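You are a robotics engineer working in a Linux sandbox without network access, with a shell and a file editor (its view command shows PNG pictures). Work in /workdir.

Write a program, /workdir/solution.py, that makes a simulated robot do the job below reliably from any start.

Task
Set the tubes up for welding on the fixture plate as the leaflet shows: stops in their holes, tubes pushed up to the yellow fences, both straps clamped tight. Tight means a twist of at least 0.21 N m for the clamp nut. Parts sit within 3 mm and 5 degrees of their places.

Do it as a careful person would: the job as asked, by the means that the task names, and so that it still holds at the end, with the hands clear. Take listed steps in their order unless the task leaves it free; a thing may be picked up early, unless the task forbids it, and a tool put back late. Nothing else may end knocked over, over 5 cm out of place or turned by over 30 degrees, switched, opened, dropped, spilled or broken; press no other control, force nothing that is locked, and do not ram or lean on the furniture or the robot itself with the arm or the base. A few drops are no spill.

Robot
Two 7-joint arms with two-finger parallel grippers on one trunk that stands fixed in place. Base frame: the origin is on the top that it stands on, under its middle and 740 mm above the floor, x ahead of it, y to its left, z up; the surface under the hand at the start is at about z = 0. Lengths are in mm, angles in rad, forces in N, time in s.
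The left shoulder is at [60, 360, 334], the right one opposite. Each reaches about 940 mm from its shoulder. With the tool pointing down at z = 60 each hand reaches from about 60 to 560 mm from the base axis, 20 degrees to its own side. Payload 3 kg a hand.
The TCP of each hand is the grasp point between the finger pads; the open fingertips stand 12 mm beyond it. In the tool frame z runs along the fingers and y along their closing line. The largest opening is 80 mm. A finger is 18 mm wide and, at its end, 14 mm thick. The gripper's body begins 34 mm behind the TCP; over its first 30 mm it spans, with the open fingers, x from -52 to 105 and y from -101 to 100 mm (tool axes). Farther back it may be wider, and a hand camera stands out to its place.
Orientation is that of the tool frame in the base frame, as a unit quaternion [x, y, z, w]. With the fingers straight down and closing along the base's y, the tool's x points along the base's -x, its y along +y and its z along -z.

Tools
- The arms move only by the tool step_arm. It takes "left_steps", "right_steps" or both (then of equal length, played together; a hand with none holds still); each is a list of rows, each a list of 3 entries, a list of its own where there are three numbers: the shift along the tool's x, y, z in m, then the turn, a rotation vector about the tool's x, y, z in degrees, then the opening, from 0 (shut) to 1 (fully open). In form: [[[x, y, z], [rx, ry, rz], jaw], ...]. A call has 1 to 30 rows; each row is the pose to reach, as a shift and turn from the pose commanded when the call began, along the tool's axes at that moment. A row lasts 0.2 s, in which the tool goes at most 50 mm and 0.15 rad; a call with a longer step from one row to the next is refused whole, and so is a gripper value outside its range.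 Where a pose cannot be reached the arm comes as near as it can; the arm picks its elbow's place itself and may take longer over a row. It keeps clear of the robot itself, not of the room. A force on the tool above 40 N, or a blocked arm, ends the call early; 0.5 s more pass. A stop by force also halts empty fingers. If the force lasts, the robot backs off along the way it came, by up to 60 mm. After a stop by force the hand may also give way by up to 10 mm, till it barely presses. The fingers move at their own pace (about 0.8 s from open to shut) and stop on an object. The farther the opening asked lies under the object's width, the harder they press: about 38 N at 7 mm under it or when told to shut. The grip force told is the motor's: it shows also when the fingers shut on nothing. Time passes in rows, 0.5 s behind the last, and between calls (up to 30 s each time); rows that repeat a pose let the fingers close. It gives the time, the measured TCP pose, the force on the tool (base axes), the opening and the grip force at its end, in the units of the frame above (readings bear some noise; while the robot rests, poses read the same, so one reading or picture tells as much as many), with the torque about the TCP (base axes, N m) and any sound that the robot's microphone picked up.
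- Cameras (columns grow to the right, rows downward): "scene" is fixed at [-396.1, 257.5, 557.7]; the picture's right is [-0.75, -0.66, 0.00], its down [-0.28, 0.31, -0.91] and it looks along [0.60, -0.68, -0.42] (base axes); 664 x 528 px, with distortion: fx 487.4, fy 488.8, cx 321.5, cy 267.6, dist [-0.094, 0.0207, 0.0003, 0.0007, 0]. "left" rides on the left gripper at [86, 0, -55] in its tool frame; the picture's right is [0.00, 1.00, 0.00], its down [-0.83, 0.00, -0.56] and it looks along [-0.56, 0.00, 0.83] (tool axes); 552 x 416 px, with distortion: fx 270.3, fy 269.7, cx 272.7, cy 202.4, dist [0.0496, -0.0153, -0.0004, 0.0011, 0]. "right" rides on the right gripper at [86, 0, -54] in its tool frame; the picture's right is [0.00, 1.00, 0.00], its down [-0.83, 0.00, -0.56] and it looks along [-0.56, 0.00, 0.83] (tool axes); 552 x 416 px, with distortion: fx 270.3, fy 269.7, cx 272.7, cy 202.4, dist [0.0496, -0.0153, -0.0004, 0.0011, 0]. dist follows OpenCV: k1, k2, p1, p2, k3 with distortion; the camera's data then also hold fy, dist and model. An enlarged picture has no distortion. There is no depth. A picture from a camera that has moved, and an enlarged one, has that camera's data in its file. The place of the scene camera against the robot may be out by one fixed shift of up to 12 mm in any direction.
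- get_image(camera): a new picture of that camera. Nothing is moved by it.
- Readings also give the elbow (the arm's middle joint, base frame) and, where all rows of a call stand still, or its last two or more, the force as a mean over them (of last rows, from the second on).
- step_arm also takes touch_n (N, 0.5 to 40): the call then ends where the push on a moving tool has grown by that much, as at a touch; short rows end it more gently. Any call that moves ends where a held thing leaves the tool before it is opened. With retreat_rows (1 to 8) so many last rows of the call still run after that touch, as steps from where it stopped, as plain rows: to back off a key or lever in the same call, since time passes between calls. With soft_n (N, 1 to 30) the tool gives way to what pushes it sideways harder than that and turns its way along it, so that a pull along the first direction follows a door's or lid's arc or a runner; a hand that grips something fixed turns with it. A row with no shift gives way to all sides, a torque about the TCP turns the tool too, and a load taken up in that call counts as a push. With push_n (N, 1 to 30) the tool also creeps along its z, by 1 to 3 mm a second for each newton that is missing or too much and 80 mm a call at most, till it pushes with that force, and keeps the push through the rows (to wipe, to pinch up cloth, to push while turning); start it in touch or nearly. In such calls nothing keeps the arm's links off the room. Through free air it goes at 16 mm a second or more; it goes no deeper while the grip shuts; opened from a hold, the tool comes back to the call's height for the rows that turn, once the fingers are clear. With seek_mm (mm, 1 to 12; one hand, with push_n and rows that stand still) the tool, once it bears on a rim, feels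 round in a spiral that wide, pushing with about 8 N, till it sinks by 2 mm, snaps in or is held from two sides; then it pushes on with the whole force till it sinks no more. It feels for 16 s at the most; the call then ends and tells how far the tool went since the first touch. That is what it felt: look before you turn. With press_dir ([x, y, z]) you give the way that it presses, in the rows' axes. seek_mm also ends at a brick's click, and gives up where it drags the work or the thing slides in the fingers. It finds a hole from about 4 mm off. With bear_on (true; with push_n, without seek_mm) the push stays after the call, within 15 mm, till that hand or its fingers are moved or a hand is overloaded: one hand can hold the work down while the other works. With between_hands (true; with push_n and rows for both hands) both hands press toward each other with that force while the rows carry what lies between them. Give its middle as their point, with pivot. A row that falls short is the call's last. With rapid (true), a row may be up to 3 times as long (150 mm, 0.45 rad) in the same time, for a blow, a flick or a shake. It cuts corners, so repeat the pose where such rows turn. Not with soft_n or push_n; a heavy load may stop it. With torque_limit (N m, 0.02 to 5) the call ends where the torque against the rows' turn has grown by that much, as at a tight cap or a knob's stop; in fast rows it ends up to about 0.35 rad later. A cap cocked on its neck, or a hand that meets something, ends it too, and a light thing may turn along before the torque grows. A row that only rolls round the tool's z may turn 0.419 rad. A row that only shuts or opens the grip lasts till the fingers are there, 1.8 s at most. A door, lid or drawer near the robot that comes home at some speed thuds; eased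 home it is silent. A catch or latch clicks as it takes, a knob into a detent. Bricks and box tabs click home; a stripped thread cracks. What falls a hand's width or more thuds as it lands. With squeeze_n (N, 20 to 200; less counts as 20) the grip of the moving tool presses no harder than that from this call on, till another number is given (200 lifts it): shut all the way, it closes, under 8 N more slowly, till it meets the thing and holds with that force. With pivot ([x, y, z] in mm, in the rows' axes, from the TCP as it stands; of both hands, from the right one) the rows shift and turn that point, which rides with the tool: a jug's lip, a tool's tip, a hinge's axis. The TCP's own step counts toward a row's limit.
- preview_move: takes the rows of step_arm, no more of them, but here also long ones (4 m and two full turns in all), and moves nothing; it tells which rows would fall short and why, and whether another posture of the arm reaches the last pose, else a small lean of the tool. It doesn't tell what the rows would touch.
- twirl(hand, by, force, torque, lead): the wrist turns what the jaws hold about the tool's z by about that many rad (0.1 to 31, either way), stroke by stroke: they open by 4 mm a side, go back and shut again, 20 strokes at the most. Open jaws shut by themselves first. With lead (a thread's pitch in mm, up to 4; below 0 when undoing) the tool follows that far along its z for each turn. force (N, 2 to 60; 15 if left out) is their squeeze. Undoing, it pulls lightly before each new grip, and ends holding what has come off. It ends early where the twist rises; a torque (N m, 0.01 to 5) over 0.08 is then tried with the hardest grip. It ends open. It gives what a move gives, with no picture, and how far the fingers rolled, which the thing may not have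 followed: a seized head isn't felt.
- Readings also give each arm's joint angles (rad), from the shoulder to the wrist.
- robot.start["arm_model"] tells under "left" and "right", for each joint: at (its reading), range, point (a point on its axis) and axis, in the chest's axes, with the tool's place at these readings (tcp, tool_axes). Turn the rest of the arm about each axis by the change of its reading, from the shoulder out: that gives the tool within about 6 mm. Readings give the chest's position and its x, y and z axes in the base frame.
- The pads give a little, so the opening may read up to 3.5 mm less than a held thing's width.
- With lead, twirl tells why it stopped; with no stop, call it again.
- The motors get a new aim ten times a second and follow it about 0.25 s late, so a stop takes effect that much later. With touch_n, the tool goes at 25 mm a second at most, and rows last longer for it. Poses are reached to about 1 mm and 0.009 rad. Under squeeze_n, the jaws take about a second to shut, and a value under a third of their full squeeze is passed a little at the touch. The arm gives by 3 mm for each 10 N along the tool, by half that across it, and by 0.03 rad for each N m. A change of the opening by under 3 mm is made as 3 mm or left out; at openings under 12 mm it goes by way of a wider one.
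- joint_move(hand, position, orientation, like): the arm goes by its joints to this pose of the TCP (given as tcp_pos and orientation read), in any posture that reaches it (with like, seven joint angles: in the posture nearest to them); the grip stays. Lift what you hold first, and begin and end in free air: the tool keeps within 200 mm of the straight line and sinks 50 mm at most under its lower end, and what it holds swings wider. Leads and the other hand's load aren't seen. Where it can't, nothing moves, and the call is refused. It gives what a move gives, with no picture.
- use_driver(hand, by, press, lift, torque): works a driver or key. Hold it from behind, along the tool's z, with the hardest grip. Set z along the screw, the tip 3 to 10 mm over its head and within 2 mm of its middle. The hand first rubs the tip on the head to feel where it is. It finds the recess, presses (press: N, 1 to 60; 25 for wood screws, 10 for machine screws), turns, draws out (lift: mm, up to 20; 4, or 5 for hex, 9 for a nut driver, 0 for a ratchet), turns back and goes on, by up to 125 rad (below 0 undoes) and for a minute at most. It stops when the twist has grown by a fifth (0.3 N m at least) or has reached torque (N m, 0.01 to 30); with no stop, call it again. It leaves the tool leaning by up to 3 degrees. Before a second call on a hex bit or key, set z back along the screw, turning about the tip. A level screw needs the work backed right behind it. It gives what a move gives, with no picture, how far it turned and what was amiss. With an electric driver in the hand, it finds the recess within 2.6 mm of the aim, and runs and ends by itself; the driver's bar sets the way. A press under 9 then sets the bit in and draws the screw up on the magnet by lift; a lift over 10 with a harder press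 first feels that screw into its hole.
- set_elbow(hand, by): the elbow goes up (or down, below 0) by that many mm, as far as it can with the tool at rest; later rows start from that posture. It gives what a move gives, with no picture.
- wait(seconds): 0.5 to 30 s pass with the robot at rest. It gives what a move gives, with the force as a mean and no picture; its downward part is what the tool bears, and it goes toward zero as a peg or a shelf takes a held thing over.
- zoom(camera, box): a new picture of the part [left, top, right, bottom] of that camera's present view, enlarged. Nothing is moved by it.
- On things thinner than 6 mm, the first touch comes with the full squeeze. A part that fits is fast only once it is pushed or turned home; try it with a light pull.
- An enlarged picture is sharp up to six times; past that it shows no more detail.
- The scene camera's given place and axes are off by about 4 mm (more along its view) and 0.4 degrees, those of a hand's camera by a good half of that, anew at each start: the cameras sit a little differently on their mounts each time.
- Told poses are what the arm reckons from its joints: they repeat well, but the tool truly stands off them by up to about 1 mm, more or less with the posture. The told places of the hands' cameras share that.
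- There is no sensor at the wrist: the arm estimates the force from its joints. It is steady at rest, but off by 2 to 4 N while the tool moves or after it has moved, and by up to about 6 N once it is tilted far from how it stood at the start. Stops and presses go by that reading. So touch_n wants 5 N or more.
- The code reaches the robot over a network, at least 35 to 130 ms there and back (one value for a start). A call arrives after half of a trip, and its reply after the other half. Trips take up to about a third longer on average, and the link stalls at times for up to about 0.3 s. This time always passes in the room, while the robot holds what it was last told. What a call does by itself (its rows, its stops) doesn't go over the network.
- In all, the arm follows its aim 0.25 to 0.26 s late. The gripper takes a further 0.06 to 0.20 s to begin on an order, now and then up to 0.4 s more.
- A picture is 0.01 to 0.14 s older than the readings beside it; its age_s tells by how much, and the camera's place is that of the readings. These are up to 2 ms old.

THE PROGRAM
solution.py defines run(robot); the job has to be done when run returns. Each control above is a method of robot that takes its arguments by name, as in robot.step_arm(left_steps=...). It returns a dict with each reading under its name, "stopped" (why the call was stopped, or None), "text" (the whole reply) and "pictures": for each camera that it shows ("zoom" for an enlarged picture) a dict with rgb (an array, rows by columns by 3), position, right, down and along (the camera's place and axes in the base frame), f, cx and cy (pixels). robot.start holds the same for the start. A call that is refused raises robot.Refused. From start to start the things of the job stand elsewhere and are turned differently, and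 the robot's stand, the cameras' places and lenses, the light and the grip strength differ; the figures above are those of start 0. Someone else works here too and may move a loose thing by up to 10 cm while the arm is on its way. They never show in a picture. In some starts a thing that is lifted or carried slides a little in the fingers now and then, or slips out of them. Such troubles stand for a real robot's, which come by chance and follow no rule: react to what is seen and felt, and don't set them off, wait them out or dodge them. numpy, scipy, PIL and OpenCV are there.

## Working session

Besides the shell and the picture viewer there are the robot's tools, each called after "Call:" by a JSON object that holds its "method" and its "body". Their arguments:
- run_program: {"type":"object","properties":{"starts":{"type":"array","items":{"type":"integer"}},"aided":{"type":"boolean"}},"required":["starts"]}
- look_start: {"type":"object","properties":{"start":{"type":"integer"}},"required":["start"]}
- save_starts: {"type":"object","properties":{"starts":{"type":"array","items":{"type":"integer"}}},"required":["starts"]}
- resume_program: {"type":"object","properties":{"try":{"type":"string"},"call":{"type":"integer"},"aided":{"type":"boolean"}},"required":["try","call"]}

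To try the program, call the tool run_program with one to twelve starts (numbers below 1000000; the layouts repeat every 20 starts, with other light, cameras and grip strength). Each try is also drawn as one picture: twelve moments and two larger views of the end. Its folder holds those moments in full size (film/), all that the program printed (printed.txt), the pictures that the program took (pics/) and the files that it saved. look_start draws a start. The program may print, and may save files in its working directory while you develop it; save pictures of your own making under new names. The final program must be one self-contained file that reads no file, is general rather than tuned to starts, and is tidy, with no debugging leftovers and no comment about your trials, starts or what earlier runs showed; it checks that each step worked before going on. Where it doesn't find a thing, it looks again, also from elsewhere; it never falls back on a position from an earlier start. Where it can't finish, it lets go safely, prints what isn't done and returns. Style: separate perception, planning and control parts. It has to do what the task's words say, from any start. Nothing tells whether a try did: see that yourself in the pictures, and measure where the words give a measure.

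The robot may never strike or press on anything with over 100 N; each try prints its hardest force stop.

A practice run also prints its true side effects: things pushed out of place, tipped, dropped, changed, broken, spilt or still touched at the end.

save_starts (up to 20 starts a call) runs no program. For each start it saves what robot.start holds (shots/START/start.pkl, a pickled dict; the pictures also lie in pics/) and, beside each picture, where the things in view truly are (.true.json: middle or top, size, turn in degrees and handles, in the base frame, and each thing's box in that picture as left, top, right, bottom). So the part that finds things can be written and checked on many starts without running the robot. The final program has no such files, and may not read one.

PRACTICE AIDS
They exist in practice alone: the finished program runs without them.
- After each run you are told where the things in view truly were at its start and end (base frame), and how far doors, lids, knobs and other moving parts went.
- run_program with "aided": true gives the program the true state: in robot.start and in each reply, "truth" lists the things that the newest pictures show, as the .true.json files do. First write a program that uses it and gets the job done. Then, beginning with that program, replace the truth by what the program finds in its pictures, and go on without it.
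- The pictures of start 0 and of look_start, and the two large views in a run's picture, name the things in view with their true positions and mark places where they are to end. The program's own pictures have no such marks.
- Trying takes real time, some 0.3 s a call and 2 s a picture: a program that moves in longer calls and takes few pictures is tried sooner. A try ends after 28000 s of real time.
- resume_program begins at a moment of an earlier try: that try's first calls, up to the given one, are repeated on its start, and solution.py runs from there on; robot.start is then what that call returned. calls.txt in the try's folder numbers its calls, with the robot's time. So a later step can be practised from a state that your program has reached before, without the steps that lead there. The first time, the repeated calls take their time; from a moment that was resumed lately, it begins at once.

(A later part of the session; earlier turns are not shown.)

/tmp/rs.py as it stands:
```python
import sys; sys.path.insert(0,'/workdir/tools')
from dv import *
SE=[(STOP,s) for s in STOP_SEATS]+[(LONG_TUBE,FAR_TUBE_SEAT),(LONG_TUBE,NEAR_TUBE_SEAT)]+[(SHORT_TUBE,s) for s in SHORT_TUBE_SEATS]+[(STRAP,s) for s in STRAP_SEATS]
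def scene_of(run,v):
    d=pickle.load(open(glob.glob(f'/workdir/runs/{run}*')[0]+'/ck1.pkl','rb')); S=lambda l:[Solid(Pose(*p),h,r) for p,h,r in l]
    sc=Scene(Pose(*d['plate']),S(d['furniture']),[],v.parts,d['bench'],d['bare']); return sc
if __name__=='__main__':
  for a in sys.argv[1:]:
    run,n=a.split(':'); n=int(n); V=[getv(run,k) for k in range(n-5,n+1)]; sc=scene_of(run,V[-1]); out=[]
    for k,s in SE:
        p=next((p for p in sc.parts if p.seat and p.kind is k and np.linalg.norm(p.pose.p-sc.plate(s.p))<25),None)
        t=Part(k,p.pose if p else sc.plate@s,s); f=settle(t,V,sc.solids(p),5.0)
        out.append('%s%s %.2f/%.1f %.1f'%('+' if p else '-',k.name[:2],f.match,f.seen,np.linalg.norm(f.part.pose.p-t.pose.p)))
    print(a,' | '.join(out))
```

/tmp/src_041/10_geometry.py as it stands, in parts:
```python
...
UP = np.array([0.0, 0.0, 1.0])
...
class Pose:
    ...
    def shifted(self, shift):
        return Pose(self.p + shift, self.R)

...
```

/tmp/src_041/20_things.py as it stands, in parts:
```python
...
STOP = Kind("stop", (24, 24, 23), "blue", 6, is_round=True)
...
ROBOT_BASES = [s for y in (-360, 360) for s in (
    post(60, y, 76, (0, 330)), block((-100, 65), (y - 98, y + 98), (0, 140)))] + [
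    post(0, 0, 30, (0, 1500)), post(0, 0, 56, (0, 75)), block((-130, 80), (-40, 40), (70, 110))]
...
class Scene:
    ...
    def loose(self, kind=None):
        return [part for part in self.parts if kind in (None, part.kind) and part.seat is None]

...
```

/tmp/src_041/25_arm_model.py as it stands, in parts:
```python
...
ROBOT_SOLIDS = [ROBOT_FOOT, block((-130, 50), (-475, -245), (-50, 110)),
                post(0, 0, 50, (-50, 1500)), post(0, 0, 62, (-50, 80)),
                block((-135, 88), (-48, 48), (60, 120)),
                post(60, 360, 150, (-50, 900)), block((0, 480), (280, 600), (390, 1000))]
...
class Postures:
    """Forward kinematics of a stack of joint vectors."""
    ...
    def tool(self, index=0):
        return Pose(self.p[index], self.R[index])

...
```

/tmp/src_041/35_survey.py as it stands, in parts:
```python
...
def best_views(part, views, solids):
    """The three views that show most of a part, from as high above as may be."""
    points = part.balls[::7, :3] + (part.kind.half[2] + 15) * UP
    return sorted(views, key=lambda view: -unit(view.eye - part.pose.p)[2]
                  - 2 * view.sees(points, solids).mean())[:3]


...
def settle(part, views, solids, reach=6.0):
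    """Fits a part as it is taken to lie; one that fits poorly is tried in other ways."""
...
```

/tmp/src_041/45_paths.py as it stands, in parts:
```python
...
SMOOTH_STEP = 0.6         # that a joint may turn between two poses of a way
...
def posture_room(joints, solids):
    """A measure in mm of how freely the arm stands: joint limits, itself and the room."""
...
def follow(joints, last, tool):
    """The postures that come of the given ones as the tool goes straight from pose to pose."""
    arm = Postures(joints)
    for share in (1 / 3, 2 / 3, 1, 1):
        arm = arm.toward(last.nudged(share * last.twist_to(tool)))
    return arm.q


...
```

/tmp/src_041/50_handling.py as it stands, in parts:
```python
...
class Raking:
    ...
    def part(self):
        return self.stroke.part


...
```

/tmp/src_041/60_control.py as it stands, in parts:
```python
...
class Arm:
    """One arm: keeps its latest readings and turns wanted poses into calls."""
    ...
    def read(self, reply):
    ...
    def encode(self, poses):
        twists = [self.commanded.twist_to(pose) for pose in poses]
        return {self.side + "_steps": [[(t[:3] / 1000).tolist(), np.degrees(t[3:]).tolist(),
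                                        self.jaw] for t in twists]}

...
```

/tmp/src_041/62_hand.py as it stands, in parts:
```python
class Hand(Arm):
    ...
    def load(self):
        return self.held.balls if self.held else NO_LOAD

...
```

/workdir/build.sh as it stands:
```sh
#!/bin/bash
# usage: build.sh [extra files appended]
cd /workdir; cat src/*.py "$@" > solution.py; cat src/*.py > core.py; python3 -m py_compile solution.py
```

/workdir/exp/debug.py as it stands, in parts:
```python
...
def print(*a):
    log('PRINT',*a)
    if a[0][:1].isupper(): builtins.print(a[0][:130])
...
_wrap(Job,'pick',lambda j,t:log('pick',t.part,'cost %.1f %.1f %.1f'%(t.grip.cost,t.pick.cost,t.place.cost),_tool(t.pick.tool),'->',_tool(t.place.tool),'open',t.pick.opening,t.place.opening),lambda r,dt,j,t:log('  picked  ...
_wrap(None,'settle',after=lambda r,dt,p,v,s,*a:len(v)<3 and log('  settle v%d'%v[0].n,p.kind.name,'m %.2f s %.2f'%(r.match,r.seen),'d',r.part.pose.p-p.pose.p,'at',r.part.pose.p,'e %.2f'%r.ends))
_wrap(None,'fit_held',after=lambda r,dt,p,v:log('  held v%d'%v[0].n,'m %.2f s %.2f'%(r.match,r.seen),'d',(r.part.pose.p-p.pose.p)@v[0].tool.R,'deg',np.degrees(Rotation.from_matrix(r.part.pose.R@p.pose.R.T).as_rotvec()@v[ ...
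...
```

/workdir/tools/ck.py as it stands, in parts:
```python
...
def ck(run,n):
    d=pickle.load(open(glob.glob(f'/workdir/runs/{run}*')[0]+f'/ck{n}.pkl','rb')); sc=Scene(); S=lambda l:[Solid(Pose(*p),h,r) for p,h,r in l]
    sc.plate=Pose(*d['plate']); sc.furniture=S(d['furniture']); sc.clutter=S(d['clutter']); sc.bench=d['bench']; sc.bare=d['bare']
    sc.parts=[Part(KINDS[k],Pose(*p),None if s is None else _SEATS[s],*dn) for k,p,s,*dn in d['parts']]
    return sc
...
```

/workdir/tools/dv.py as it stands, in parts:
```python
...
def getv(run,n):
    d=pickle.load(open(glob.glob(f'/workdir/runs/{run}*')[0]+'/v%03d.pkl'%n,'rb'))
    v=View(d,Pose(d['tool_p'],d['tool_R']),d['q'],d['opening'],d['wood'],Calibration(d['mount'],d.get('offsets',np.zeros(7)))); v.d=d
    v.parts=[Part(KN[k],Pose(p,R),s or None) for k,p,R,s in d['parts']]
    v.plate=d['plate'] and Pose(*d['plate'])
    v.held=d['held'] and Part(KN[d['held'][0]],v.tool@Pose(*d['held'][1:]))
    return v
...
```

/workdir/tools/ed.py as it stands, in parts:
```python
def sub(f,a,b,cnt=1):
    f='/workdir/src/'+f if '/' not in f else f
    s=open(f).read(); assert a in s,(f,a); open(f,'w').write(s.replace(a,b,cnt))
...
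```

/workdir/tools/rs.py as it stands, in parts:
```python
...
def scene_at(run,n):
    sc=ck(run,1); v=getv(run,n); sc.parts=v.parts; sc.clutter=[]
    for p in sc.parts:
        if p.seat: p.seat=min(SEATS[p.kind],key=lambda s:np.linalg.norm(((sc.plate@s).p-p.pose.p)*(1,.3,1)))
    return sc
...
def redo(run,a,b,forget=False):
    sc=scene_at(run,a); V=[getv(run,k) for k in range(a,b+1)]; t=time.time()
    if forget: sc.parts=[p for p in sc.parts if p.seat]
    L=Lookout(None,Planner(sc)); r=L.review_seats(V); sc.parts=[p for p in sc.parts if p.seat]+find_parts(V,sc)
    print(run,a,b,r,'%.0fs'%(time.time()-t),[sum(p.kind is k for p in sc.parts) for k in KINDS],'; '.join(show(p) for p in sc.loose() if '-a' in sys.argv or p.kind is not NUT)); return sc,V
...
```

```bash
cd /workdir && cat src/25_arm_model.py; cat tools/ck.py
```

```text
# ======================================================================================
# The right arm's kinematics and shape
# ======================================================================================

SHOULDER = np.array([60.0, -360.0, 334.0])
UPPER_ARM = np.array([82.5, 0.0, 316.0])
FOREARM = np.array([-82.5, 0.0, 384.0])
WRIST_TO_TCP = np.array([-88.0, 0.0, 207.0])
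JOINT_LOW = np.array([-2.862, -1.727, -2.862, 0.105, -2.862, -0.575, -3.647])
JOINT_HIGH = np.array([2.862, 1.727, 2.862, 3.036, 2.862, 3.124, 2.076])
JOINT_MARGIN = 0.03
ROLL_SAMPLES = np.arange(JOINT_LOW[6] + 0.06, JOINT_HIGH[6] - 0.05, 0.1)
FULL_OPENING = 80.0
FINGER_REACH = 12.0      # of the fingertips beyond the TCP
FINGER_THICKNESS = 14.0
SELF_MARGIN = 22.0       # that the controller keeps between the arm's own links

CAMERA_PLACE = np.array([86.0, 0.0, -54.5])
CAMERA_ALONG = np.array([-0.56, 0.0, 0.83])
CAMERA_CUBE = Pose((92.0, 0.0, -64.0), rot_y(-0.593))(
    box_surface((-12, 12), (-13, 13), (-12, 12), 12))
PALM_POINTS = np.vstack([
    box_surface((-20, 20), (-102, 102), (-42, -34), 8),
    box_surface((-25, 25), (-102, 102), (-72, -56), 17),
    box_surface((-31, 31), (-104, 102), (-115, -90), 26),
    box_surface((-52, -30), (-20, 20), (-85, -48), 11),
    box_surface((-38, 38), (-100, -45), (-150, -115), 38),
    CAMERA_CUBE, np.linspace((30, 0, -92), (80, 0, -68), 5)])
WRIST_BALLS = beads((0, 0, -150), (0, 0, -255), 46, 4)
FOREARM_BALLS = np.vstack([
    beads((0, 50, 0), (0, -5, 0), 50, 2), beads((0, 95, 0), (0, 85, -120), 42, 3),
    beads((0, 60, -170), (0, 0, -260), 50, 3)])
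ELBOW_BALLS = beads((0, -60, 0), (0, 60, 0), 62, 3)
COARSE_HAND_BALLS = np.vstack([
    beads((0, -84, -54), (0, 84, -54), 25, 8), beads((0, -74, -95), (0, 74, -95), 35, 5),
    [(92, 0, -64, 20), (55, 0, -82, 12), (-41, 0, -66, 24), (0, -70, -132, 40)]])
ROBOT_FOOT = post(62, -352, 102, (-50, 160))
LEFT_HAND_REST = np.array([360.0, 430.0, 420.0])
ROBOT_SOLIDS = [ROBOT_FOOT, block((-130, 50), (-475, -245), (-50, 110)),
                post(0, 0, 50, (-50, 1500)), post(0, 0, 62, (-50, 80)),
                block((-135, 88), (-48, 48), (60, 120)),
                post(60, 360, 150, (-50, 900)), block((0, 480), (280, 600), (390, 1000))]


def finger_points(opening):
    """Points on both fingers; they flare out behind the pads."""
    inner = opening / 2
    finger = np.vstack([
        box_surface((-9, 9), (inner, inner + FINGER_THICKNESS), (-6, FINGER_REACH), 5),
        box_surface((-10, 10), (inner + 14, inner + 20), (-14, -13), 7),
        box_surface((-11, 11), (inner + 15, inner + 26), (-32, -22), 8)])
    return np.vstack([finger, finger * (1, -1, 1)])


@lru_cache(64)
def hand_balls(opening, fine):
    """The hand's shape in the tool frame, closely or roughly."""
    if fine:
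        return as_balls(np.vstack([finger_points(opening), PALM_POINTS]))
    y = opening / 2
    fingers = [(0, s * (y + dy), z, 13) for s in (1, -1) for dy, z in ((7, 2), (17, -22))]
    return np.vstack([fingers, COARSE_HAND_BALLS])


class Postures:
    """Forward kinematics of a stack of joint vectors."""

    def __init__(self, joints):
        q = self.q = np.atleast_2d(joints)
        self.R1 = rot_z(q[:, 0])
        self.R2 = self.R1 @ rot_y(q[:, 1])
        self.R3 = self.R2 @ rot_z(q[:, 2])
        r4 = self.R3 @ rot_y(q[:, 3])
        self.R5 = r4 @ rot_z(q[:, 4])
        r6 = self.R5 @ rot_y(q[:, 5])
        self.R = r6 @ rot_z(q[:, 6])
        self.elbow = SHOULDER + self.R3 @ UPPER_ARM
        self.wrist = self.elbow + r4 @ FOREARM
        self.p = self.wrist + r6 @ WRIST_TO_TCP

    def tool(self, index=0):
        return Pose(self.p[index], self.R[index])

    def on_tool(self, balls):
        return carried(balls, self.p, self.R)

    def link_balls(self):
        return np.concatenate([self.on_tool(WRIST_BALLS),
                               carried(FOREARM_BALLS, self.wrist, self.R5),
                               carried(ELBOW_BALLS, self.elbow, self.R3)], 1)

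    def toward(self, tool):
        """The postures at a nearby tool pose, by the least motion of the joints that are free."""
        axes = np.stack([self.R1[:, :, 2], self.R1[:, :, 1], self.R3[:, :, 2], self.R3[:, :, 1],
                         self.R5[:, :, 2], self.R5[:, :, 1], self.R[:, :, 2]], 1)
        hubs = [SHOULDER] * 3 + [self.elbow, self.wrist, self.wrist, self.p]
        levers = np.stack([self.p - hub for hub in hubs], 1)
        rates = np.concatenate([np.cross(axes, levers), axes], 2)
        turn = Rotation.from_matrix(tool.R @ self.R.transpose(0, 2, 1)).as_rotvec()
        twist = np.c_[tool.p - self.p, turn][..., None]
        for _ in range(2):
            damped = rates.transpose(0, 2, 1) @ rates + 1e-6 * np.eye(6)
            q = self.q + (rates @ np.linalg.solve(damped, twist))[..., 0]
            rates[np.minimum(q - JOINT_LOW, JOINT_HIGH - q) < JOINT_MARGIN] = 0
        return Postures(q)

    def joint_room(self):
        return np.minimum(self.q - JOINT_LOW, JOINT_HIGH - self.q).min(1)

    def self_room(self, balls):
        """How far the balls stay outside the controller's margin round the shoulder."""
        hub, n = 72 * self.R1[:, :, 1], len(self.q)
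        neck = np.tile(SHOULDER - 134 * UP, (n, 1))
        upper = SHOULDER + 150 * self.R2[:, :, 2]
        links = [(neck - 100 * UP, neck), (neck, SHOULDER - hub), (SHOULDER - hub, SHOULDER + hub),
                 (SHOULDER + hub, upper), (upper, SHOULDER + 220 * self.R2[:, :, 2])]
        room = np.full(n, np.inf)
        for a, b in links:
            along, offset = (b - a)[:, None], balls[..., :3] - a[:, None]
            t = np.clip((offset * along).sum(-1) / (along * along).sum(-1), 0, 1)
            gap = np.linalg.norm(offset - t[..., None] * along, axis=-1) - balls[..., 3]
            room = np.minimum(room, gap.min(1))
        return room - 58 - SELF_MARGIN


def carried(balls, positions, rotations):
    """Balls given in a moving frame, placed at each of a stack of poses."""
    out = np.empty((len(positions), len(balls), 4))
    out[..., :3] = balls[:, :3] @ rotations.transpose(0, 2, 1) + positions[:, None]
    out[..., 3] = balls[:, 3]
    return out


def inverse_kinematics(tool, rolls=ROLL_SAMPLES):
    """All joint vectors that reach a tool pose, for each given angle of the last joint."""
    r6 = tool.R @ rot_z(-rolls)
    wrist = tool.p - r6 @ WRIST_TO_TCP - SHOULDER
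    upper, fore = np.linalg.norm(UPPER_ARM), np.linalg.norm(FOREARM)
    bend = ((wrist ** 2).sum(1) - upper ** 2 - fore ** 2) / (2 * upper * fore)
    straight = np.arctan2(UPPER_ARM[0], UPPER_ARM[2]) - np.arctan2(FOREARM[0], FOREARM[2])
    q4 = np.arccos(np.clip(bend, -1, 1)) + straight
    in_link4 = rot_y(-q4) @ UPPER_ARM + FOREARM
    in_link6 = np.einsum("nji,nj->ni", r6, wrist)
    lean = in_link4[:, 2] / np.hypot(in_link6[:, 0], in_link6[:, 2])
    possible = (np.abs(bend) < 1) & (np.abs(lean) < 1)
    found = []
    for fold in (1, -1):
        q6 = np.arctan2(-in_link6[:, 0], in_link6[:, 2]) + fold * np.arccos(np.clip(lean, -1, 1))
        q6 = wrap(q6 - 1.3) + 1.3
        in_link5 = np.einsum("nij,nj->ni", rot_y(q6), in_link6) * np.sign(in_link4[:, :1])
        q5 = -np.arctan2(in_link5[:, 1], in_link5[:, 0])
        r3 = r6 @ rot_y(-q6) @ rot_z(-q5) @ rot_y(-q4)
        for s in (1, -1):
            q = np.c_[np.arctan2(s * r3[:, 1, 2], s * r3[:, 0, 2]),
                      s * np.arccos(np.clip(r3[:, 2, 2], -1, 1)),
                      np.arctan2(s * r3[:, 2, 1], -s * r3[:, 2, 0]), q4, q5, q6, rolls]
            found.append(q[possible & (q > JOINT_LOW).all(1) & (q < JOINT_HIGH).all(1)])
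    return np.vstack(found)
import sys,pickle,time,glob; sys.path.insert(0,'/workdir'); sys.path.insert(0,'/workdir/tools')
import core; from core import *
np.set_printoptions(precision=2,suppress=True,linewidth=170)
_SEATS=STOP_SEATS+[FAR_TUBE_SEAT,NEAR_TUBE_SEAT]+SHORT_TUBE_SEATS+STRAP_SEATS+NUT_SEATS
def ck(run,n):
    d=pickle.load(open(glob.glob(f'/workdir/runs/{run}*')[0]+f'/ck{n}.pkl','rb')); sc=Scene(); S=lambda l:[Solid(Pose(*p),h,r) for p,h,r in l]
    sc.plate=Pose(*d['plate']); sc.furniture=S(d['furniture']); sc.clutter=S(d['clutter']); sc.bench=d['bench']; sc.bare=d['bare']
    sc.parts=[Part(KINDS[k],Pose(*p),None if s is None else _SEATS[s],*dn) for k,p,s,*dn in d['parts']]
    return sc
def _pitch(t): return round(float(np.degrees(np.arccos(-t.R[2,2].clip(-1,1))*np.sign(t.R[2,0]))))
def tl(t): return '(%.0f,%.0f,%.0f y%d p%d)'%(*t.p,np.degrees(np.arctan2(-t.R[0,1],t.R[1,1])),_pitch(t))
def targets(sc,seat): return [(sc.plate@seat.shifted(s),c) for s,c in drop_points(seat)]
```

```bash
cd /workdir && cat > exp/prev.py <<'EOF'

def run(robot):
    a=Arm(robot,'right')
    print(a.pose.p,a.readings)
    rows=a.rows([a.pose.shifted(-55*UP)],12.0)
    print(robot.preview_move(**a.encode(rows))['text'][:900])
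EOF
./build.sh exp/prev.py; python3 - <<'EOF'
import pickle,numpy as np
np.set_printoptions(precision=2,suppress=True)
for n in (10,11,12,27):
    d=pickle.load(open(f'/workdir/runs/041_start138/v{n:03d}.pkl','rb')); print(n,d['tool_p'],d['q'],d['tool_R'][:,0])
EOF
```

```text
10 [ 264.5  -365.32   92.96] [ 2.   -0.15 -1.85  2.82  2.63 -0.32  1.42] [ 0.71 -0.71  0.  ]
11 [ 264.05 -364.84   92.81] [ 1.81 -0.28 -1.57  2.89  2.28 -0.38 -1.55] [-0.87  0.5   0.  ]
12 [ 264.53 -364.83   92.69] [ 1.84 -0.24 -1.62  2.87  2.37 -0.35  0.44] [0.86 0.5  0.  ]
27 [ 265.35 -365.57   92.51] [-0.43  0.18 -0.    2.75 -2.63 -0.43  0.39] [ 0.25 -0.93 -0.26]
```

Call:
{"method": "resume_program", "body": {"try": "041_start138", "call": 154}}

```text
start 138: the program ran to its end; ended at 323 s after 1 calls; force stops 0; side effects: wf stop3 is still touched; picture: runs/042_start138/film.png
truly, at the start (base frame, mm): long tube middle [374.0, 4.0, 13.0], turned 1.0 degrees; long tube middle [294.0, -54.0, 13.0], turned 0.0 degrees; short tube middle [237.0, -153.0, 13.0], turned -157.0 degrees; short tube middle [423.0, -328.0, 13.0], turned -109.0 degrees; short tube middle [352.0, -716.0, 13.0], turned -1.0 degrees; round stop middle [411.0, -512.0, 17.0], turned -92.0 degrees; round stop middle [345.0, -581.0, 12.0], turned -1.0 degrees; round stop middle [90.0, -656.0, 17.0], turned -65.0 degrees; round stop middle [400.0, -557.0, 17.0], turned 22.0 degrees; round stop middle [369.0, -656.0, 17.0], turned -157.0 degrees; round stop middle [296.0, -595.0, 17.0], turned -54.0 degrees; clamp strap middle [443.0, -603.0, 6.0], turned 91.0 degrees; clamp strap middle [430.0, -761.0, 6.0], turned -89.0 degrees; clamp nut middle [438.0, -177.0, 6.0], turned 94.0 degrees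; clamp nut middle [438.0, -438.0, 6.0], turned -103.0 degrees; welding leaflet middle [580.0, -356.0, 133.0], turned -93.0 degrees
truly, at the end (base frame, mm): long tube middle [374.0, 4.0, 13.0], turned 1.0 degrees; long tube middle [294.0, -54.0, 13.0], turned 0.0 degrees; short tube middle [237.0, -153.0, 13.0], turned -157.0 degrees; short tube middle [423.0, -328.0, 13.0], turned -109.0 degrees; round stop middle [265.0, -315.0, 26.0], turned -150.0 degrees; round stop middle [345.0, -581.0, 12.0], turned -1.0 degrees; round stop middle [165.0, -265.0, 26.0], turned 27.0 degrees; round stop middle [265.0, -365.0, 80.0], turned 156.0 degrees; round stop middle [165.0, -465.0, 26.0], turned 51.0 degrees; clamp nut middle [438.0, -177.0, 6.0], turned 94.0 degrees; clamp nut middle [438.0, -438.0, 6.0], turned -103.0 degrees; welding leaflet middle [580.0, -356.0, 133.0], turned -93.0 degrees; upturned stool frame middle [285.0, 415.0, 60.0], turned -90.0 degrees; feet leaflet middle [579.0, 415.0, 133.0], turned -90.0 degrees
[ 264.2 -365.4   93. ] [ 1.993 -0.154 -1.836  2.826  2.634 -0.314  1.428]
right hand would fall short: row 5 (row 5: joint 1, 7 at its end (1 is at the shoulder); short by 10.0 mm and 0.0 rad; another posture of the arm reaches the last pose)
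```

```bash
cd /workdir && cat src/45_paths.py; grep -h "PRINT" runs/040_*/log.txt | sed 's/^ *[0-9]* PRINT //; s/at ([-0-9, ]*)//' | sort | uniq -c | sort -rn
```

```text
# ======================================================================================
# Planning: clearances, postures and paths
# ======================================================================================

FAR = 80.0               # clearances beyond this do not matter
JOINT_WEIGHT = np.array([1.0, 1.0, 0.8, 1.0, 0.6, 0.6, 0.4])
SMOOTH_STEP = 0.6         # that a joint may turn between two poses of a way
NO_LOAD = np.zeros((0, 4))
TRAVEL_ROOM = 28.0
LINK_ROOM = 14.0         # that the arm's links always keep
EXPLORATIONS = 1200
UNFOLDED = np.array([1.9, 1.3])      # angles of the elbow and of the wrist
ANY_LOOSE_PART = block((-2000, 2000), (-2000, 2000), (-100, 25))


def clearances(balls, solids):
    """For each stack of balls, its least distance to each of the solids."""
    points, radius = balls[..., :3], balls[..., 3]
    columns, reach = np.ascontiguousarray(points.transpose(0, 2, 1)), radius.max(initial=0) + FAR
    low, high = columns.min(2) - reach, columns.max(2) + reach
    room = np.full((len(balls), len(solids)), FAR)
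    for k, solid in enumerate(solids):
        lower, upper = solid.bounds()
        near = ((high > lower) & (low < upper)).all(1)
        if near.any():
            room[near, k] = (solid.distance(points[near]) - radius[near]).min(1)
    return room


def clearance(balls, solids):
    return clearances(balls, solids).min(1, initial=FAR)


def hand_clearance(tools, opening, solids):
    """Least distance of the hand from the solids, at each tool pose."""
    balls = carried(hand_balls(opening, True), np.array([t.p for t in tools]),
                    np.array([t.R for t in tools]))
    return clearance(balls, solids)


def posture_room(joints, solids):
    """A measure in mm of how freely the arm stands: joint limits, itself and the room."""
    arm = Postures(joints)
    links = arm.link_balls()
    moving = np.concatenate([links[:, :-len(ELBOW_BALLS)], arm.on_tool(COARSE_HAND_BALLS)], 1)
    return np.minimum.reduce([250 * (arm.joint_room() - JOINT_MARGIN), arm.self_room(moving),
                              clearance(links, solids) - LINK_ROOM])


def joint_distance(a, b):
    return np.linalg.norm((a - b) * JOINT_WEIGHT, axis=-1)


def awkwardness(joints):
    """Grows as the elbow leaves its place above the shoulder and as the base turns back."""
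    elbow = Postures(joints).elbow - SHOULDER
    return 0.01 * (327 - elbow[:, 2]) + np.maximum(np.abs(joints[:, [0, 2]]) - 1.5, 0).sum(1)


def follow(joints, last, tool):
    """The postures that come of the given ones as the tool goes straight from pose to pose."""
    arm = Postures(joints)
    for share in (1 / 3, 2 / 3, 1, 1):
        arm = arm.toward(last.nudged(share * last.twist_to(tool)))
    return arm.q


def postures_along(tools, solids):
    """Postures at the first pose from which the arm passes freely through the rest.

    Returns them with the least room that is left on the way.
    """
    starts = joints = inverse_kinematics(tools[0])
    room = np.full(len(starts), FAR)
    for last, tool in zip([None] + tools, tools):
        if not len(starts):
            break
        reached = follow(joints, last, tool) if last else joints
        room = np.minimum(room, posture_room(reached, solids))
        follows = (room > 0) & (np.abs(reached - joints) < SMOOTH_STEP).all(1)
        starts, joints, room = starts[follows], reached[follows], room[follows]
    return starts, room


def roll_range(joints, opening, solids):
    """By how much the hand is free to roll back and on about its own axis."""
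    start, ends = Postures(joints), []
    for pace in (-0.1, 0.1):
        steps = [start]
        for roll in pace * np.arange(1, 36):
            steps.append(steps[-1].toward(start.tool() @ Pose(R=rot_z(roll))))
        arm = Postures(np.vstack([step.q for step in steps]))
        links, hand = arm.link_balls(), arm.on_tool(hand_balls(opening, True))
        room = np.array([clearance(hand, solids + ROBOT_SOLIDS), arm.self_room(hand),
                         clearance(links, solids + ROBOT_SOLIDS) - LINK_ROOM,
                         arm.self_room(links[:, :-len(ELBOW_BALLS)]), 25 * arm.joint_room()])
        free = (room >= np.minimum(2.0, room[:, :1] - 0.3)).all(0)
        ends.append(pace * np.cumprod(free[1:]).sum())
    return np.array(ends)


class PathFinder:
    """Finds a joint-space path through free air for the arm and what it holds."""

    def __init__(self, solids, opening, load, start, goal):
        self.solids = [s for s in solids if s not in ROBOT_SOLIDS] + [ANY_LOOSE_PART]
        self.shape = np.vstack([hand_balls(opening, False), load])
        self.start, self.goal = start, goal
        self.ends = [(q, *(v[0] for v in self.room(Postures(q)))) for q in (start, goal)]
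        self.rng = np.random.default_rng(0)

    def room(self, arm):
        hand, links = arm.on_tool(self.shape), arm.link_balls()
        everything = np.concatenate([hand, links], 1)
        own = np.minimum(arm.self_room(everything[:, :-len(ELBOW_BALLS)]),
                         clearance(everything, ROBOT_SOLIDS))
        spare = 2 * (clearances(links, self.solids) - LINK_ROOM)
        return np.hstack([clearances(hand, self.solids), spare]), own

    def allowed(self, joints):
        """Which postures keep their distance; near the path's ends, as much as those do."""
        arm = Postures(joints)
        room, own = self.room(arm)
        wanted, wanted_own = TRAVEL_ROOM, 3.0
        for end, end_room, end_own in self.ends:
            away = joint_distance(arm.q, end)
            wanted = np.minimum(wanted, end_room - 3 - 0.3 * abs(end_room) + 20 * away[:, None])
            wanted_own = np.minimum(wanted_own, end_own - 1 + 10 * away)
        return ((room >= wanted).all(1) & (own >= wanted_own) & (arm.joint_room() > 0.02)
                & (arm.R[:, 2, 2] < -0.2) & (arm.p[:, 2] < 560))

    @staticmethod
    def line(a, b):
        return np.linspace(a, b, int(np.abs(b - a).max() / 0.04) + 2)[1:]

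    def is_clear(self, a, b):
        line = self.line(a, b)
        return self.allowed(line[::-5]).all() and self.allowed(line).all()

    def random_posture(self, spread):
        """One near the direct way, with the arm unfolded more or less."""
        joints = self.start + np.clip(self.rng.uniform(-0.3, 1.3), 0, 1) * (self.goal - self.start)
        joints[[3, 5]] += self.rng.uniform(-0.5, 1, 2).clip(0) * (UNFOLDED - joints[[3, 5]])
        return np.clip(joints + self.rng.normal(0, spread, 7), JOINT_LOW + 0.1, JOINT_HIGH - 0.1)

    def via_points(self, count):
        """Postures round the direct way, with the tool lifted and drawn away from the foot."""
        found = [self.start]
        for _ in range(count):
            joints = self.random_posture(0.15)
            tool = Postures(joints).tool()
            tool.p += unit((tool.p - SHOULDER) * (1, 1, 0)) * self.rng.uniform(-40, 80)
            tool.p[2] = max(tool.p[2], 90) + self.rng.uniform(0, 100)
            options = inverse_kinematics(tool, joints[6] + np.linspace(-0.6, 0.6, 7))
            if len(options):
                found.append(options[joint_distance(options, joints).argmin()])
        return list(np.array(found)[self.allowed(np.array(found))][1:])

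    def grow(self, tree, target):
        """Extends a tree of branches toward a posture; True if it gets there."""
        branch = tree[joint_distance(np.array([b[-1] for b in tree]), target).argmin()]
        line = self.line(branch[-1], target)
        for begin in range(0, len(line), 8):
            piece = line[begin:begin + 8]
            free = np.cumprod(self.allowed(piece)).sum()
            if free:
                branch = branch + [piece[free - 1]]
                tree.append(branch)
            if free < len(piece):
                return False
        return True

    def explore(self):
        """Grows trees from both ends till they meet; returns the postures on the way."""
        one, other = [[self.start]], [[self.goal]]
        for _ in range(EXPLORATIONS):
            one, other = sorted((other, one), key=len) if self.rng.random() < 0.7 else (other, one)
            self.grow(one, self.random_posture(self.rng.uniform(0.1, 0.9)))
            if self.grow(other, one[-1][-1]):
                return one[-1][1:] + other[-1][1:-1]
        return []

    def shortest(self, vias):
        """The shortest chain of clear legs over some of the via points, or None."""
        nodes, checked = np.array([self.start, self.goal] + vias), {}
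        cost = joint_distance(nodes[:, None], nodes[None]) + 0.25
        while True:
            _, before = dijkstra(cost, indices=0, return_predecessors=True)
            if before[1] < 0:
                return None
            chain = [1]
            while chain[0] != 0:
                chain.insert(0, before[chain[0]])
            for i, j in zip(chain, chain[1:]):
                if (i, j) not in checked:
                    checked[i, j] = self.is_clear(nodes[i], nodes[j])
                if not checked[i, j]:
                    cost[i, j] = cost[j, i] = 0
                    break
            else:
                return [q for i, j in zip(chain, chain[1:]) for q in split_leg(nodes[i], nodes[j])]

    def find(self):
        """The way points of a clear path, or None."""
        return (self.shortest([]) or self.shortest(self.via_points(40))
                or self.shortest(self.explore()))


def split_leg(a, b):
    """Way points of a leg, so close that the tool strays little from the lines between them."""
    p = Postures(np.linspace(a, b, 9)).p
    line = unit(p[-1] - p[0] + 1e-6)
    stray = np.linalg.norm(np.cross(p - p[0], line), axis=1).max()
    if stray < 130 and p[:, 2].min() > min(p[0, 2], p[-1, 2]) - 30:
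        return [b]
    return split_leg(a, (a + b) / 2) + split_leg((a + b) / 2, b)
      9 The tubes are set up and both straps are clamped.
      5 Looking again: no stop can be gripped.
      3 Looking again: the stop  is no longer there.
      2 Looking again: the stop does not go down into its place.
      1 The job is not finished: the attempts with the stop have run out.
      1 Planning anew: the arm cannot follow the way.
      1 Not done: put in (stop), put in (stop), put in (stop), put in (stop), put in (stop), put in (stop), put in (long tube), push home (long tube), put in (long tube), push back (long tube), put in (short tube), put in (short tube), put in (short tube), look over (long tube), push home (short tube), push home (long tube), check (long tube), put in (strap), put in (strap), check (strap), put in (nut), tighten (nut), put in (nut), tighten (nut), check (nut).
      1 Looking again: the strap is not in the fingers.
      1 Looking again: the stop sits askew in the fingers.
      1 Looking again: the stop is not in the fingers.
      1 Looking again: the short tube cannot be put in with this grip.
      1 Looking again: the nut is not in the fingers.
```

```bash
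cd /workdir && export OMP_NUM_THREADS=1 && cat > /tmp/f.py <<'EOF'
exec(open('tools/ck.py').read())
for q in ([1.993,-0.154,-1.836,2.826,2.634,-0.314,1.428],[1.81,-0.28,-1.57,2.89,2.28,-0.38,-1.55],[1.84,-0.24,-1.62,2.87,2.37,-0.35,0.44],[-0.43,0.18,0,2.75,-2.63,-0.43,0.39]):
    q=np.array(q); t=Postures(q).tool(); last=t
    print()
    for d in (11,22,33,44,55):
        n=t.shifted(-d*UP); q=follow(q,last,n)[0]; last=n; print(d,q,Postures(q).p-n.p, posture_room(q[None],ROBOT_SOLIDS))
EOF
python3 /tmp/f.py; grep -l "cannot be put in with this grip\|cannot follow the way" runs/03[5-9]*/log.txt runs/040*/log.txt; for f in runs/040*/calls.txt; do grep -c preview $f; done
```

```text
11 [ 2.17 -0.18 -1.98  2.84  2.51 -0.28  1.59] [[-0. -0. -0.]] [26.07]
22 [ 2.35 -0.19 -2.12  2.86  2.39 -0.24  1.75] [[0. 0. 0.]] [36.06]
33 [ 2.55 -0.2  -2.28  2.89  2.26 -0.2   1.92] [[0. 0. 0.]] [30.07]
44 [ 2.72 -0.22 -2.44  2.9   2.15 -0.16  2.05] [[-0.  0.  0.]] [0.14]
55 [ 2.72 -0.28 -2.47  2.88  2.11 -0.15  2.05] [[-0.  0.  0.]] [0.14]

11 [ 1.96 -0.26 -1.71  2.9   2.22 -0.33 -1.47] [[ 0. -0.  0.]] [17.25]
22 [ 2.13 -0.25 -1.86  2.92  2.13 -0.29 -1.36] [[0. 0. 0.]] [22.28]
33 [ 2.33 -0.23 -2.03  2.94  2.   -0.23 -1.19] [[0. 0. 0.]] [15.32]
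44 [ 2.8  -0.15 -2.43  3.01  1.78 -0.11 -0.9 ] [[0.49 0.36 0.4 ]] [0.22]
55 [ 2.8  -0.23 -2.46  2.98  1.72 -0.13 -0.87] [[0.18 0.19 0.02]] [6.4]

11 [ 2.01 -0.23 -1.77  2.88  2.3  -0.31  0.54] [[0. 0. 0.]] [19.33]
22 [ 2.19 -0.23 -1.92  2.9   2.2  -0.27  0.67] [[0. 0. 0.]] [26.17]
33 [ 2.4  -0.21 -2.1   2.93  2.06 -0.21  0.84] [[0. 0. 0.]] [18.9]
44 [ 2.79 -0.21 -2.49  2.89  2.18 -0.15  0.74] [[-2.25  5.   -0.35]] [10.44]
55 [ 2.79 -0.05 -2.    3.4   0.16  0.04  3.26] [[-152.33   63.     -5.78]] [-303.87]

11 [-0.45  0.22  0.01  2.75 -2.6  -0.4   0.34] [[ 0. -0.  0.]] [29.31]
22 [-0.48  0.26  0.03  2.75 -2.57 -0.37  0.3 ] [[-0. -0.  0.]] [29.31]
33 [-0.52  0.3   0.05  2.74 -2.54 -0.33  0.25] [[-0. -0. -0.]] [29.31]
44 [-0.55  0.34  0.07  2.74 -2.52 -0.3   0.21] [[-0. -0.  0.]] [29.31]
55 [-0.59  0.38  0.1   2.73 -2.5  -0.26  0.18] [[-0. -0.  0.]] [29.66]
runs/035_start83/log.txt
runs/036_start118/log.txt
runs/036_start99/log.txt
runs/040_start121/log.txt
runs/040_start139/log.txt
46
49
38
61
41
44
44
42
1
49
```

```bash
cd /workdir && export OMP_NUM_THREADS=1 && cat > /tmp/e.py <<'EOF'
exec(open('tools/ed.py').read())
sub('src/45_paths.py','''        room = np.minimum(room, posture_room(reached, solids))
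        follows = (room > 0) & (np.abs(reached - joints) < SMOOTH_STEP).all(1)
        starts, joints, room = starts[follows], reached[follows], room[follows]
''','''        calm = 70 * (SMOOTH_STEP - np.abs(reached - joints).max(1))
        room = np.minimum.reduce([room, calm, posture_room(reached, solids)])
        starts, joints, room = starts[room > 0], reached[room > 0], room[room > 0]
''')
sub('src/45_paths.py','SMOOTH_STEP = 0.6         #','SMOOTH_STEP = 0.6        #')
EOF
python3 /tmp/e.py; ./build.sh exp/debug.py; cat tools/rs.py; cat tools/crop.py; python3 tools/crop.py 041 "(68,-624,20)" 14 15 16 17 20 21 22 23 32 33
```

```text
# rs.py RUN FIRST LAST [-f] : repeats review + find_parts on saved views (-f forgets the loose parts)
import sys; sys.path.insert(0,'/workdir/tools')
from dv import *; from ck import ck; import core
def scene_at(run,n):
    sc=ck(run,1); v=getv(run,n); sc.parts=v.parts; sc.clutter=[]
    for p in sc.parts:
        if p.seat: p.seat=min(SEATS[p.kind],key=lambda s:np.linalg.norm(((sc.plate@s).p-p.pose.p)*(1,.3,1)))
    return sc
def show(p): return '%s%s r%.0f t%.0f y%.0f'%(p.kind.name[:5],p.pose.p.round().astype(int).tolist(),np.degrees(np.arcsin(p.pose.R[2,1])),np.degrees(np.arcsin(p.pose.R[2,0])),np.degrees(p.pose.yaw))
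def redo(run,a,b,forget=False):
    sc=scene_at(run,a); V=[getv(run,k) for k in range(a,b+1)]; t=time.time()
    if forget: sc.parts=[p for p in sc.parts if p.seat]
    L=Lookout(None,Planner(sc)); r=L.review_seats(V); sc.parts=[p for p in sc.parts if p.seat]+find_parts(V,sc)
    print(run,a,b,r,'%.0fs'%(time.time()-t),[sum(p.kind is k for p in sc.parts) for k in KINDS],'; '.join(show(p) for p in sc.loose() if '-a' in sys.argv or p.kind is not NUT)); return sc,V
if __name__=='__main__': redo(sys.argv[1],int(sys.argv[2]),int(sys.argv[3]),'-f' in sys.argv)
import sys; sys.path.insert(0,'/workdir/tools')
from dv import *
def crop(v,P,r=60,k=3,parts=True):
    u=v.project(np.array(P,float)[None])[0].astype(int); im=big(v,[(p,(0,255,0)) for p in v.parts] if parts else [],k=k); im=cv2.copyMakeBorder(im,r*k,r*k,r*k,r*k,0); u=np.clip(u,0,(551,415))*k+r*k
    return im[u[1]-r*k:u[1]+r*k,u[0]-r*k:u[0]+r*k]
if __name__=='__main__':
    P=eval(sys.argv[2]); ims=[crop(getv(sys.argv[1],int(n)),P,45) for n in sys.argv[3:]]; cv2.imwrite('/workdir/v/t.png',np.hstack(ims))
```

View /workdir/v/t.png

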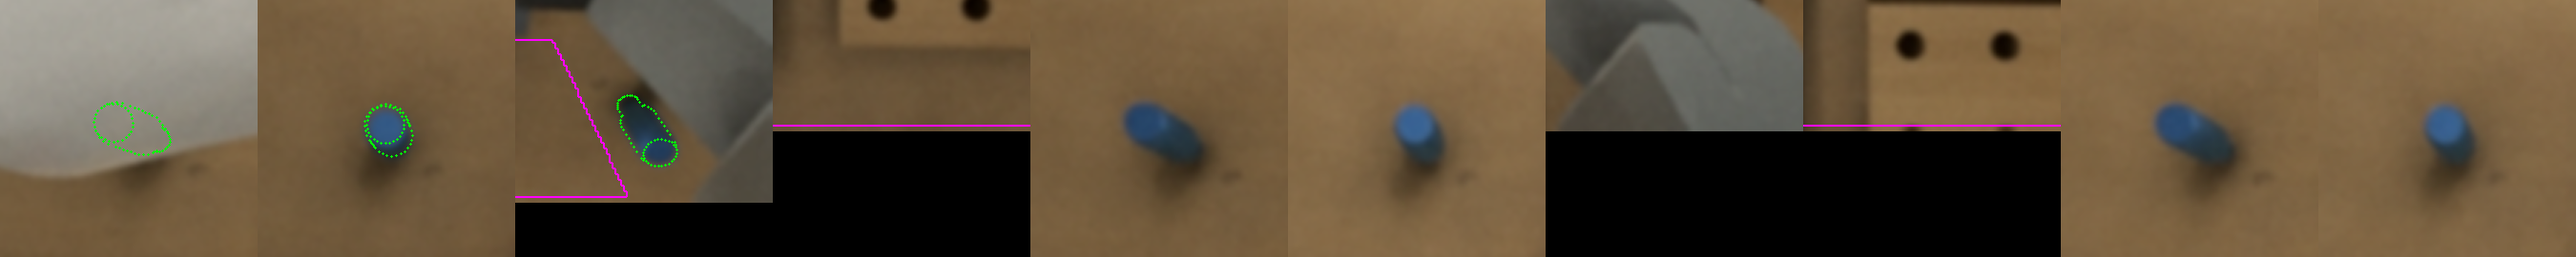

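```bash
cd /workdir && export OMP_NUM_THREADS=1 && cat > /tmp/f.py <<'EOF'
import sys; sys.path.insert(0,'/workdir/tools')
from rs import *
sc=scene_at('041',14); V=[getv('041',k) for k in range(14,20)]
fixed=sc.furniture+ROBOT_BASES
for p in sc.loose(STOP):
    f=settle(p,V,fixed); print(p,p.pose.p,'m %.2f s %.2f'%(f.match,f.seen),f.part.pose.p,[V.index(v) for v in best_views(p,V,fixed)])
redo('041',14,19)
EOF
python3 /tmp/f.py
```

```text
the stop at (369, -656) [ 368.69 -656.04   23.13] m 0.96 s 1.00 [ 368.76 -655.76   23.13] [3, 1, 2]
the stop at (344, -586) [ 344.5  -586.25   12.13] m 0.92 s 1.00 [ 344.85 -586.38   12.13] [3, 1, 2]
the stop at (68, -624) [  67.98 -623.51   23.13] m 0.41 s 1.00 [  70.1  -623.13   23.13] [1, 0, 3]
041 14 19 True 21s [5, 2, 3, 2, 2] stop[369, -656, 23] r-0 t0 y-0; stop[345, -586, 12] r-0 t-90 y92; long [293, -53, 13] r-0 t-0 y0; long [374, 5, 13] r-0 t0 y1; short[423, -328, 13] r-0 t-0 y71; short[352, -715, 13] r0 t-0 y179; short[237, -153, 13] r-0 t0 y22; strap[430, -761, 6] r-0 t0 y1; strap[443, -603, 6] r0 t-0 y1
```

```bash
cd /workdir && export OMP_NUM_THREADS=1 && sed -n 1,200p src/30_views.py; python3 tools/dv.py 041 14
```

```text
# ======================================================================================
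# Perception: pictures and the outlines in them
# ======================================================================================

TUBE_CORNER = 0.6        # by which the rounding takes a tube's bright top in
TUBE_SHEEN = 1.5         # by which the light makes that top look narrower or wider
SOFT_OUTLINE = 0.7       # over which the sheen on a stop blurs its outline
UNSEEN_ENDS = 0.6        # what the ends of a bar count for where they are not in view
GLARE = 0.8              # the contrast at which brightness tells an edge better than colour
FINGER_HULLS = [box_surface((-11, 11), (-1.5, 16), (-8, 14), 30),
                np.vstack([box_surface((-11, 11), (4, 16), (-6, 10), 30),
                           box_surface((-13, 13), (8, 30), (-36, -20), 30)])]


def log_chroma(rgb):
    level = np.log(rgb + 4.0)
    return np.stack([level[..., 0] - level[..., 1], level[..., 2] - level[..., 1]], -1)


def wood_chroma(picture):
    """The bench's colour under the present light, against which other colours are told."""
    chroma = log_chroma(cv2.GaussianBlur(picture["rgb"].astype(np.float32), (0, 0), 1.5))
    chroma = chroma.reshape(-1, 2)
    warmth = chroma[:, 0] - chroma[:, 1]
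    middle = np.median(chroma[warmth > np.percentile(warmth, 70)], 0)
    for _ in range(5):
        middle = np.median(chroma[np.linalg.norm(chroma - middle, axis=1) < 0.12], 0)
    return middle


def ramp(value, low, high):
    return np.clip((value - low) / (high - low), 0, 1).astype(np.float32)


class Calibration:
    """How the camera truly sits on the hand, and by how much the joints' readings are off."""

    def __init__(self, mount=(0.0,) * 6, offsets=(0.0,) * 7):
        self.mount, self.offsets = np.array(mount), np.array(offsets)

    def corrected(self, told, readings):
        """The true pose of something on the hand, from the one that the arm reckons."""
        return Postures(readings + self.offsets).tool() @ Postures(readings).tool().inverse() @ told

    def camera(self, view):
        return self.corrected(view.told, view.readings).nudged(self.mount)


class View:
    """A picture of the hand camera, with the camera's pose and maps of its colours."""

    def __init__(self, picture, tool, readings, opening, wood, calibration):
        axes = np.c_[picture["right"], picture["down"], picture["along"]]
        self.told = Pose(picture["position"], Rotation.from_matrix(axes).as_matrix())
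        self.tool, self.readings = tool, readings
        self.camera = calibration.camera(self)
        self.focal = np.array([picture["f"], picture.get("fy", picture["f"])])
        self.centre = np.array([picture["cx"], picture["cy"]])
        self.distortion = np.array(picture.get("dist", np.zeros(5)), float)
        self.rgb = cv2.GaussianBlur(picture["rgb"].astype(np.float32), (0, 0), 0.8)
        self.light = cv2.GaussianBlur((picture["rgb"] / np.float32(255)) ** 2.2, (0, 0), 0.8)
        self.chroma = (log_chroma(self.rgb) - wood).astype(np.float32)
        red, blue = np.moveaxis(self.chroma, -1, 0)
        self.colours = {
            "blue": ramp(blue - red, 0.68, 0.95),
            "red": ramp(red, 0.3, 0.5),
            "brass": ramp(-blue, 0.14, 0.28) * ramp(-abs(red), -0.35, -0.25),
            "steel": ramp(blue - red, 0.2, 0.34) * ramp(red - blue, -0.9, -0.7),
            "wood": ramp(-abs(blue + 0.03), -0.2, -0.13) * ramp(-abs(red), -0.16, -0.09)}
        self.open = self.beside_fingers(opening)

    def beside_fingers(self, opening):
        mask = np.zeros(self.rgb.shape[:2], np.uint8)
        mask[2:-2, 2:-2] = 1
        for hull, side in itertools.product(FINGER_HULLS, (1, -1)):
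            corners = self.project(self.tool((hull + (0, opening / 2, 0)) * (1, side, 1)))
            cv2.fillConvexPoly(mask, cv2.convexHull(corners.round().astype(np.int32)), 0)
        return mask.astype(np.float32)

    @property
    def eye(self):
        return self.camera.p

    def project(self, points):
        local = (points - self.eye) @ self.camera.R
        xy = local[..., :2] / np.maximum(local[..., 2:], 0.05 * np.abs(local).sum(-1)[..., None])
        x, y = np.moveaxis(np.clip(xy, -1.3, 1.3), -1, 0)
        k1, k2, p1, p2, _ = self.distortion
        r2 = x * x + y * y
        bend = np.stack([2 * p1 * x * y + p2 * (r2 + 2 * x * x),
                         2 * p2 * x * y + p1 * (r2 + 2 * y * y)], -1)
        return (xy * (1 + k1 * r2 + k2 * r2 * r2)[..., None] + bend) * self.focal + self.centre

    def rays(self, pixels):
        """Directions through the pixels, in the camera's own axes."""
        xy = ((np.asarray(pixels, float) - self.centre) / self.focal).reshape(-1, 1, 2)
        xy = cv2.undistortPoints(xy, np.eye(3), self.distortion).reshape(-1, 2)
        return np.c_[xy, np.ones(len(xy))]

    def sample(self, points, *images):
        """The images' values at a two-dimensional array of points; zero outside the picture."""
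        pixels = self.project(points).astype(np.float32)
        return [cv2.remap(image, pixels, None, cv2.INTER_LINEAR) for image in images]

    def pixel_size(self, points):
        return np.linalg.norm(points - self.eye, axis=-1) / self.focal[0]

    def sees(self, points, solids):
        """Which points are in the picture, with neither fingers nor solids before them."""
        seen = self.sample(points[None], self.open)[0][0] > 0.99
        back = self.eye - points[seen]
        seen[seen] = free_run(points[seen], unit(back), solids) > np.linalg.norm(back, axis=1)
        return seen

    def clear_of(self, solids, floor=0.0):
        """The mask of the picture where it looks past fingers and solids down to a level."""
        rows, columns = self.open.shape
        pixels = np.stack(np.meshgrid(np.arange(1.5, columns, 4), np.arange(1.5, rows, 4)), -1)
        ways = unit(self.rays(pixels.reshape(-1, 2))) @ self.camera.R.T
        run = np.minimum(free_run(self.eye[None], ways, solids), 5000)
        clear = (self.eye[2] + run * ways[:, 2] < floor + 0.5).reshape(pixels.shape[:2])
        clear = cv2.resize(clear.astype(np.float32), (columns, rows))
        return cv2.erode((clear > 0.9) * self.open, np.ones((3, 3)))


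def on_level(camera, rays, z):
    """Where the rays of a camera meet the level z."""
    rays = rays @ camera.R.T
    return camera.p + rays * ((z - camera.p[2]) / rays[:, 2:])


def free_run(starts, directions, solids):
    """How far each ray runs before it meets one of the solids."""
    run = np.full(len(directions), np.inf)
    for solid in solids:
        half = np.array(solid.half)
        start, way = (starts - solid.pose.p) @ solid.pose.R, directions @ solid.pose.R + 1e-9
        a, b = (-half - start) / way, (half - start) / way
        enter, leave = np.maximum(np.minimum(a, b).max(1), 0.5), np.maximum(a, b).min(1)
        if solid.rounding:
            flat = (way[:, :2] ** 2).sum(1)
            nearest = np.clip(-(start[:, :2] * way[:, :2]).sum(1) / flat, enter, leave)
            miss = np.linalg.norm(start[:, :2] + nearest[:, None] * way[:, :2], axis=1)
            leave = np.where(miss < half[0], leave, -1)
        run = np.where(enter < leave, np.minimum(run, enter), run)
    return run


@dataclass
class Edges:
    """Points on edges, with the direction across each edge as the eye sees it."""
    points: np.ndarray
    across: np.ndarray       # away from the thing
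    outer: np.ndarray        # whether the background lies beyond the edge

    def __getitem__(self, chosen):
        return Edges(self.points[chosen], self.across[chosen], self.outer[chosen])

    @staticmethod
    def joined(pieces):
        return Edges(*(np.concatenate([getattr(piece, name) for piece in pieces])
                       for name in ("points", "across", "outer")))


def edge_piece(frame, eye, points, along, away, outer):
    """Edge points given in a frame, from the direction along the edge and one away from it."""
    across = unit(np.cross(along, points - frame.inverse()(eye)))
    across = across * np.sign((across * away).sum(-1, keepdims=True) + 1e-9)
    return Edges(frame(points), across @ frame.R.T, np.broadcast_to(outer, len(points)))


def circle(count):
    angles = np.arange(count) * 2 * np.pi / count
    return np.c_[np.cos(angles), np.sin(angles), np.zeros(count)]


def turned_edges(frame, eye, profile):
    """The outline of a convex turned shape and the rim of its top; profile lists (r, z) upward."""
    local, radial, pieces = frame.inverse()(eye), circle(28), []
    slopes = [(b[1] - a[1], a[0] - b[0]) for a, b in zip(profile, profile[1:])]
    normals = [unit(r * radial + z * UP) for r, z in [(0, -1), *slopes, (0, 1)]]
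    for k, (radius, z) in enumerate(profile):
        points = radius * radial + z * UP
        below, above = (((local - points) * n).sum(1) > 0 for n in normals[k:k + 2])
        outer = below != above
        away = np.where(outer[:, None], normals[k] + normals[k + 1], radial)
        piece = edge_piece(frame, eye, points, np.cross(UP, radial), away, outer)
        pieces.append(piece[outer | (above & (k == len(profile) - 1))])
    (radius, low), (_, high) = profile[:2]
    if np.hypot(*local[:2]) > radius:
        spread = np.arccos(radius / np.hypot(*local[:2]))
        for angle in np.arctan2(local[1], local[0]) + np.array([spread, -spread]):
            away = rot_z(angle)[:, 0]
            line = radius * away + np.outer(np.arange(low + 1.5, high - 1, 3), UP)
            pieces.append(edge_piece(frame, eye, line, UP, away, True))
    return Edges.joined(pieces)
```

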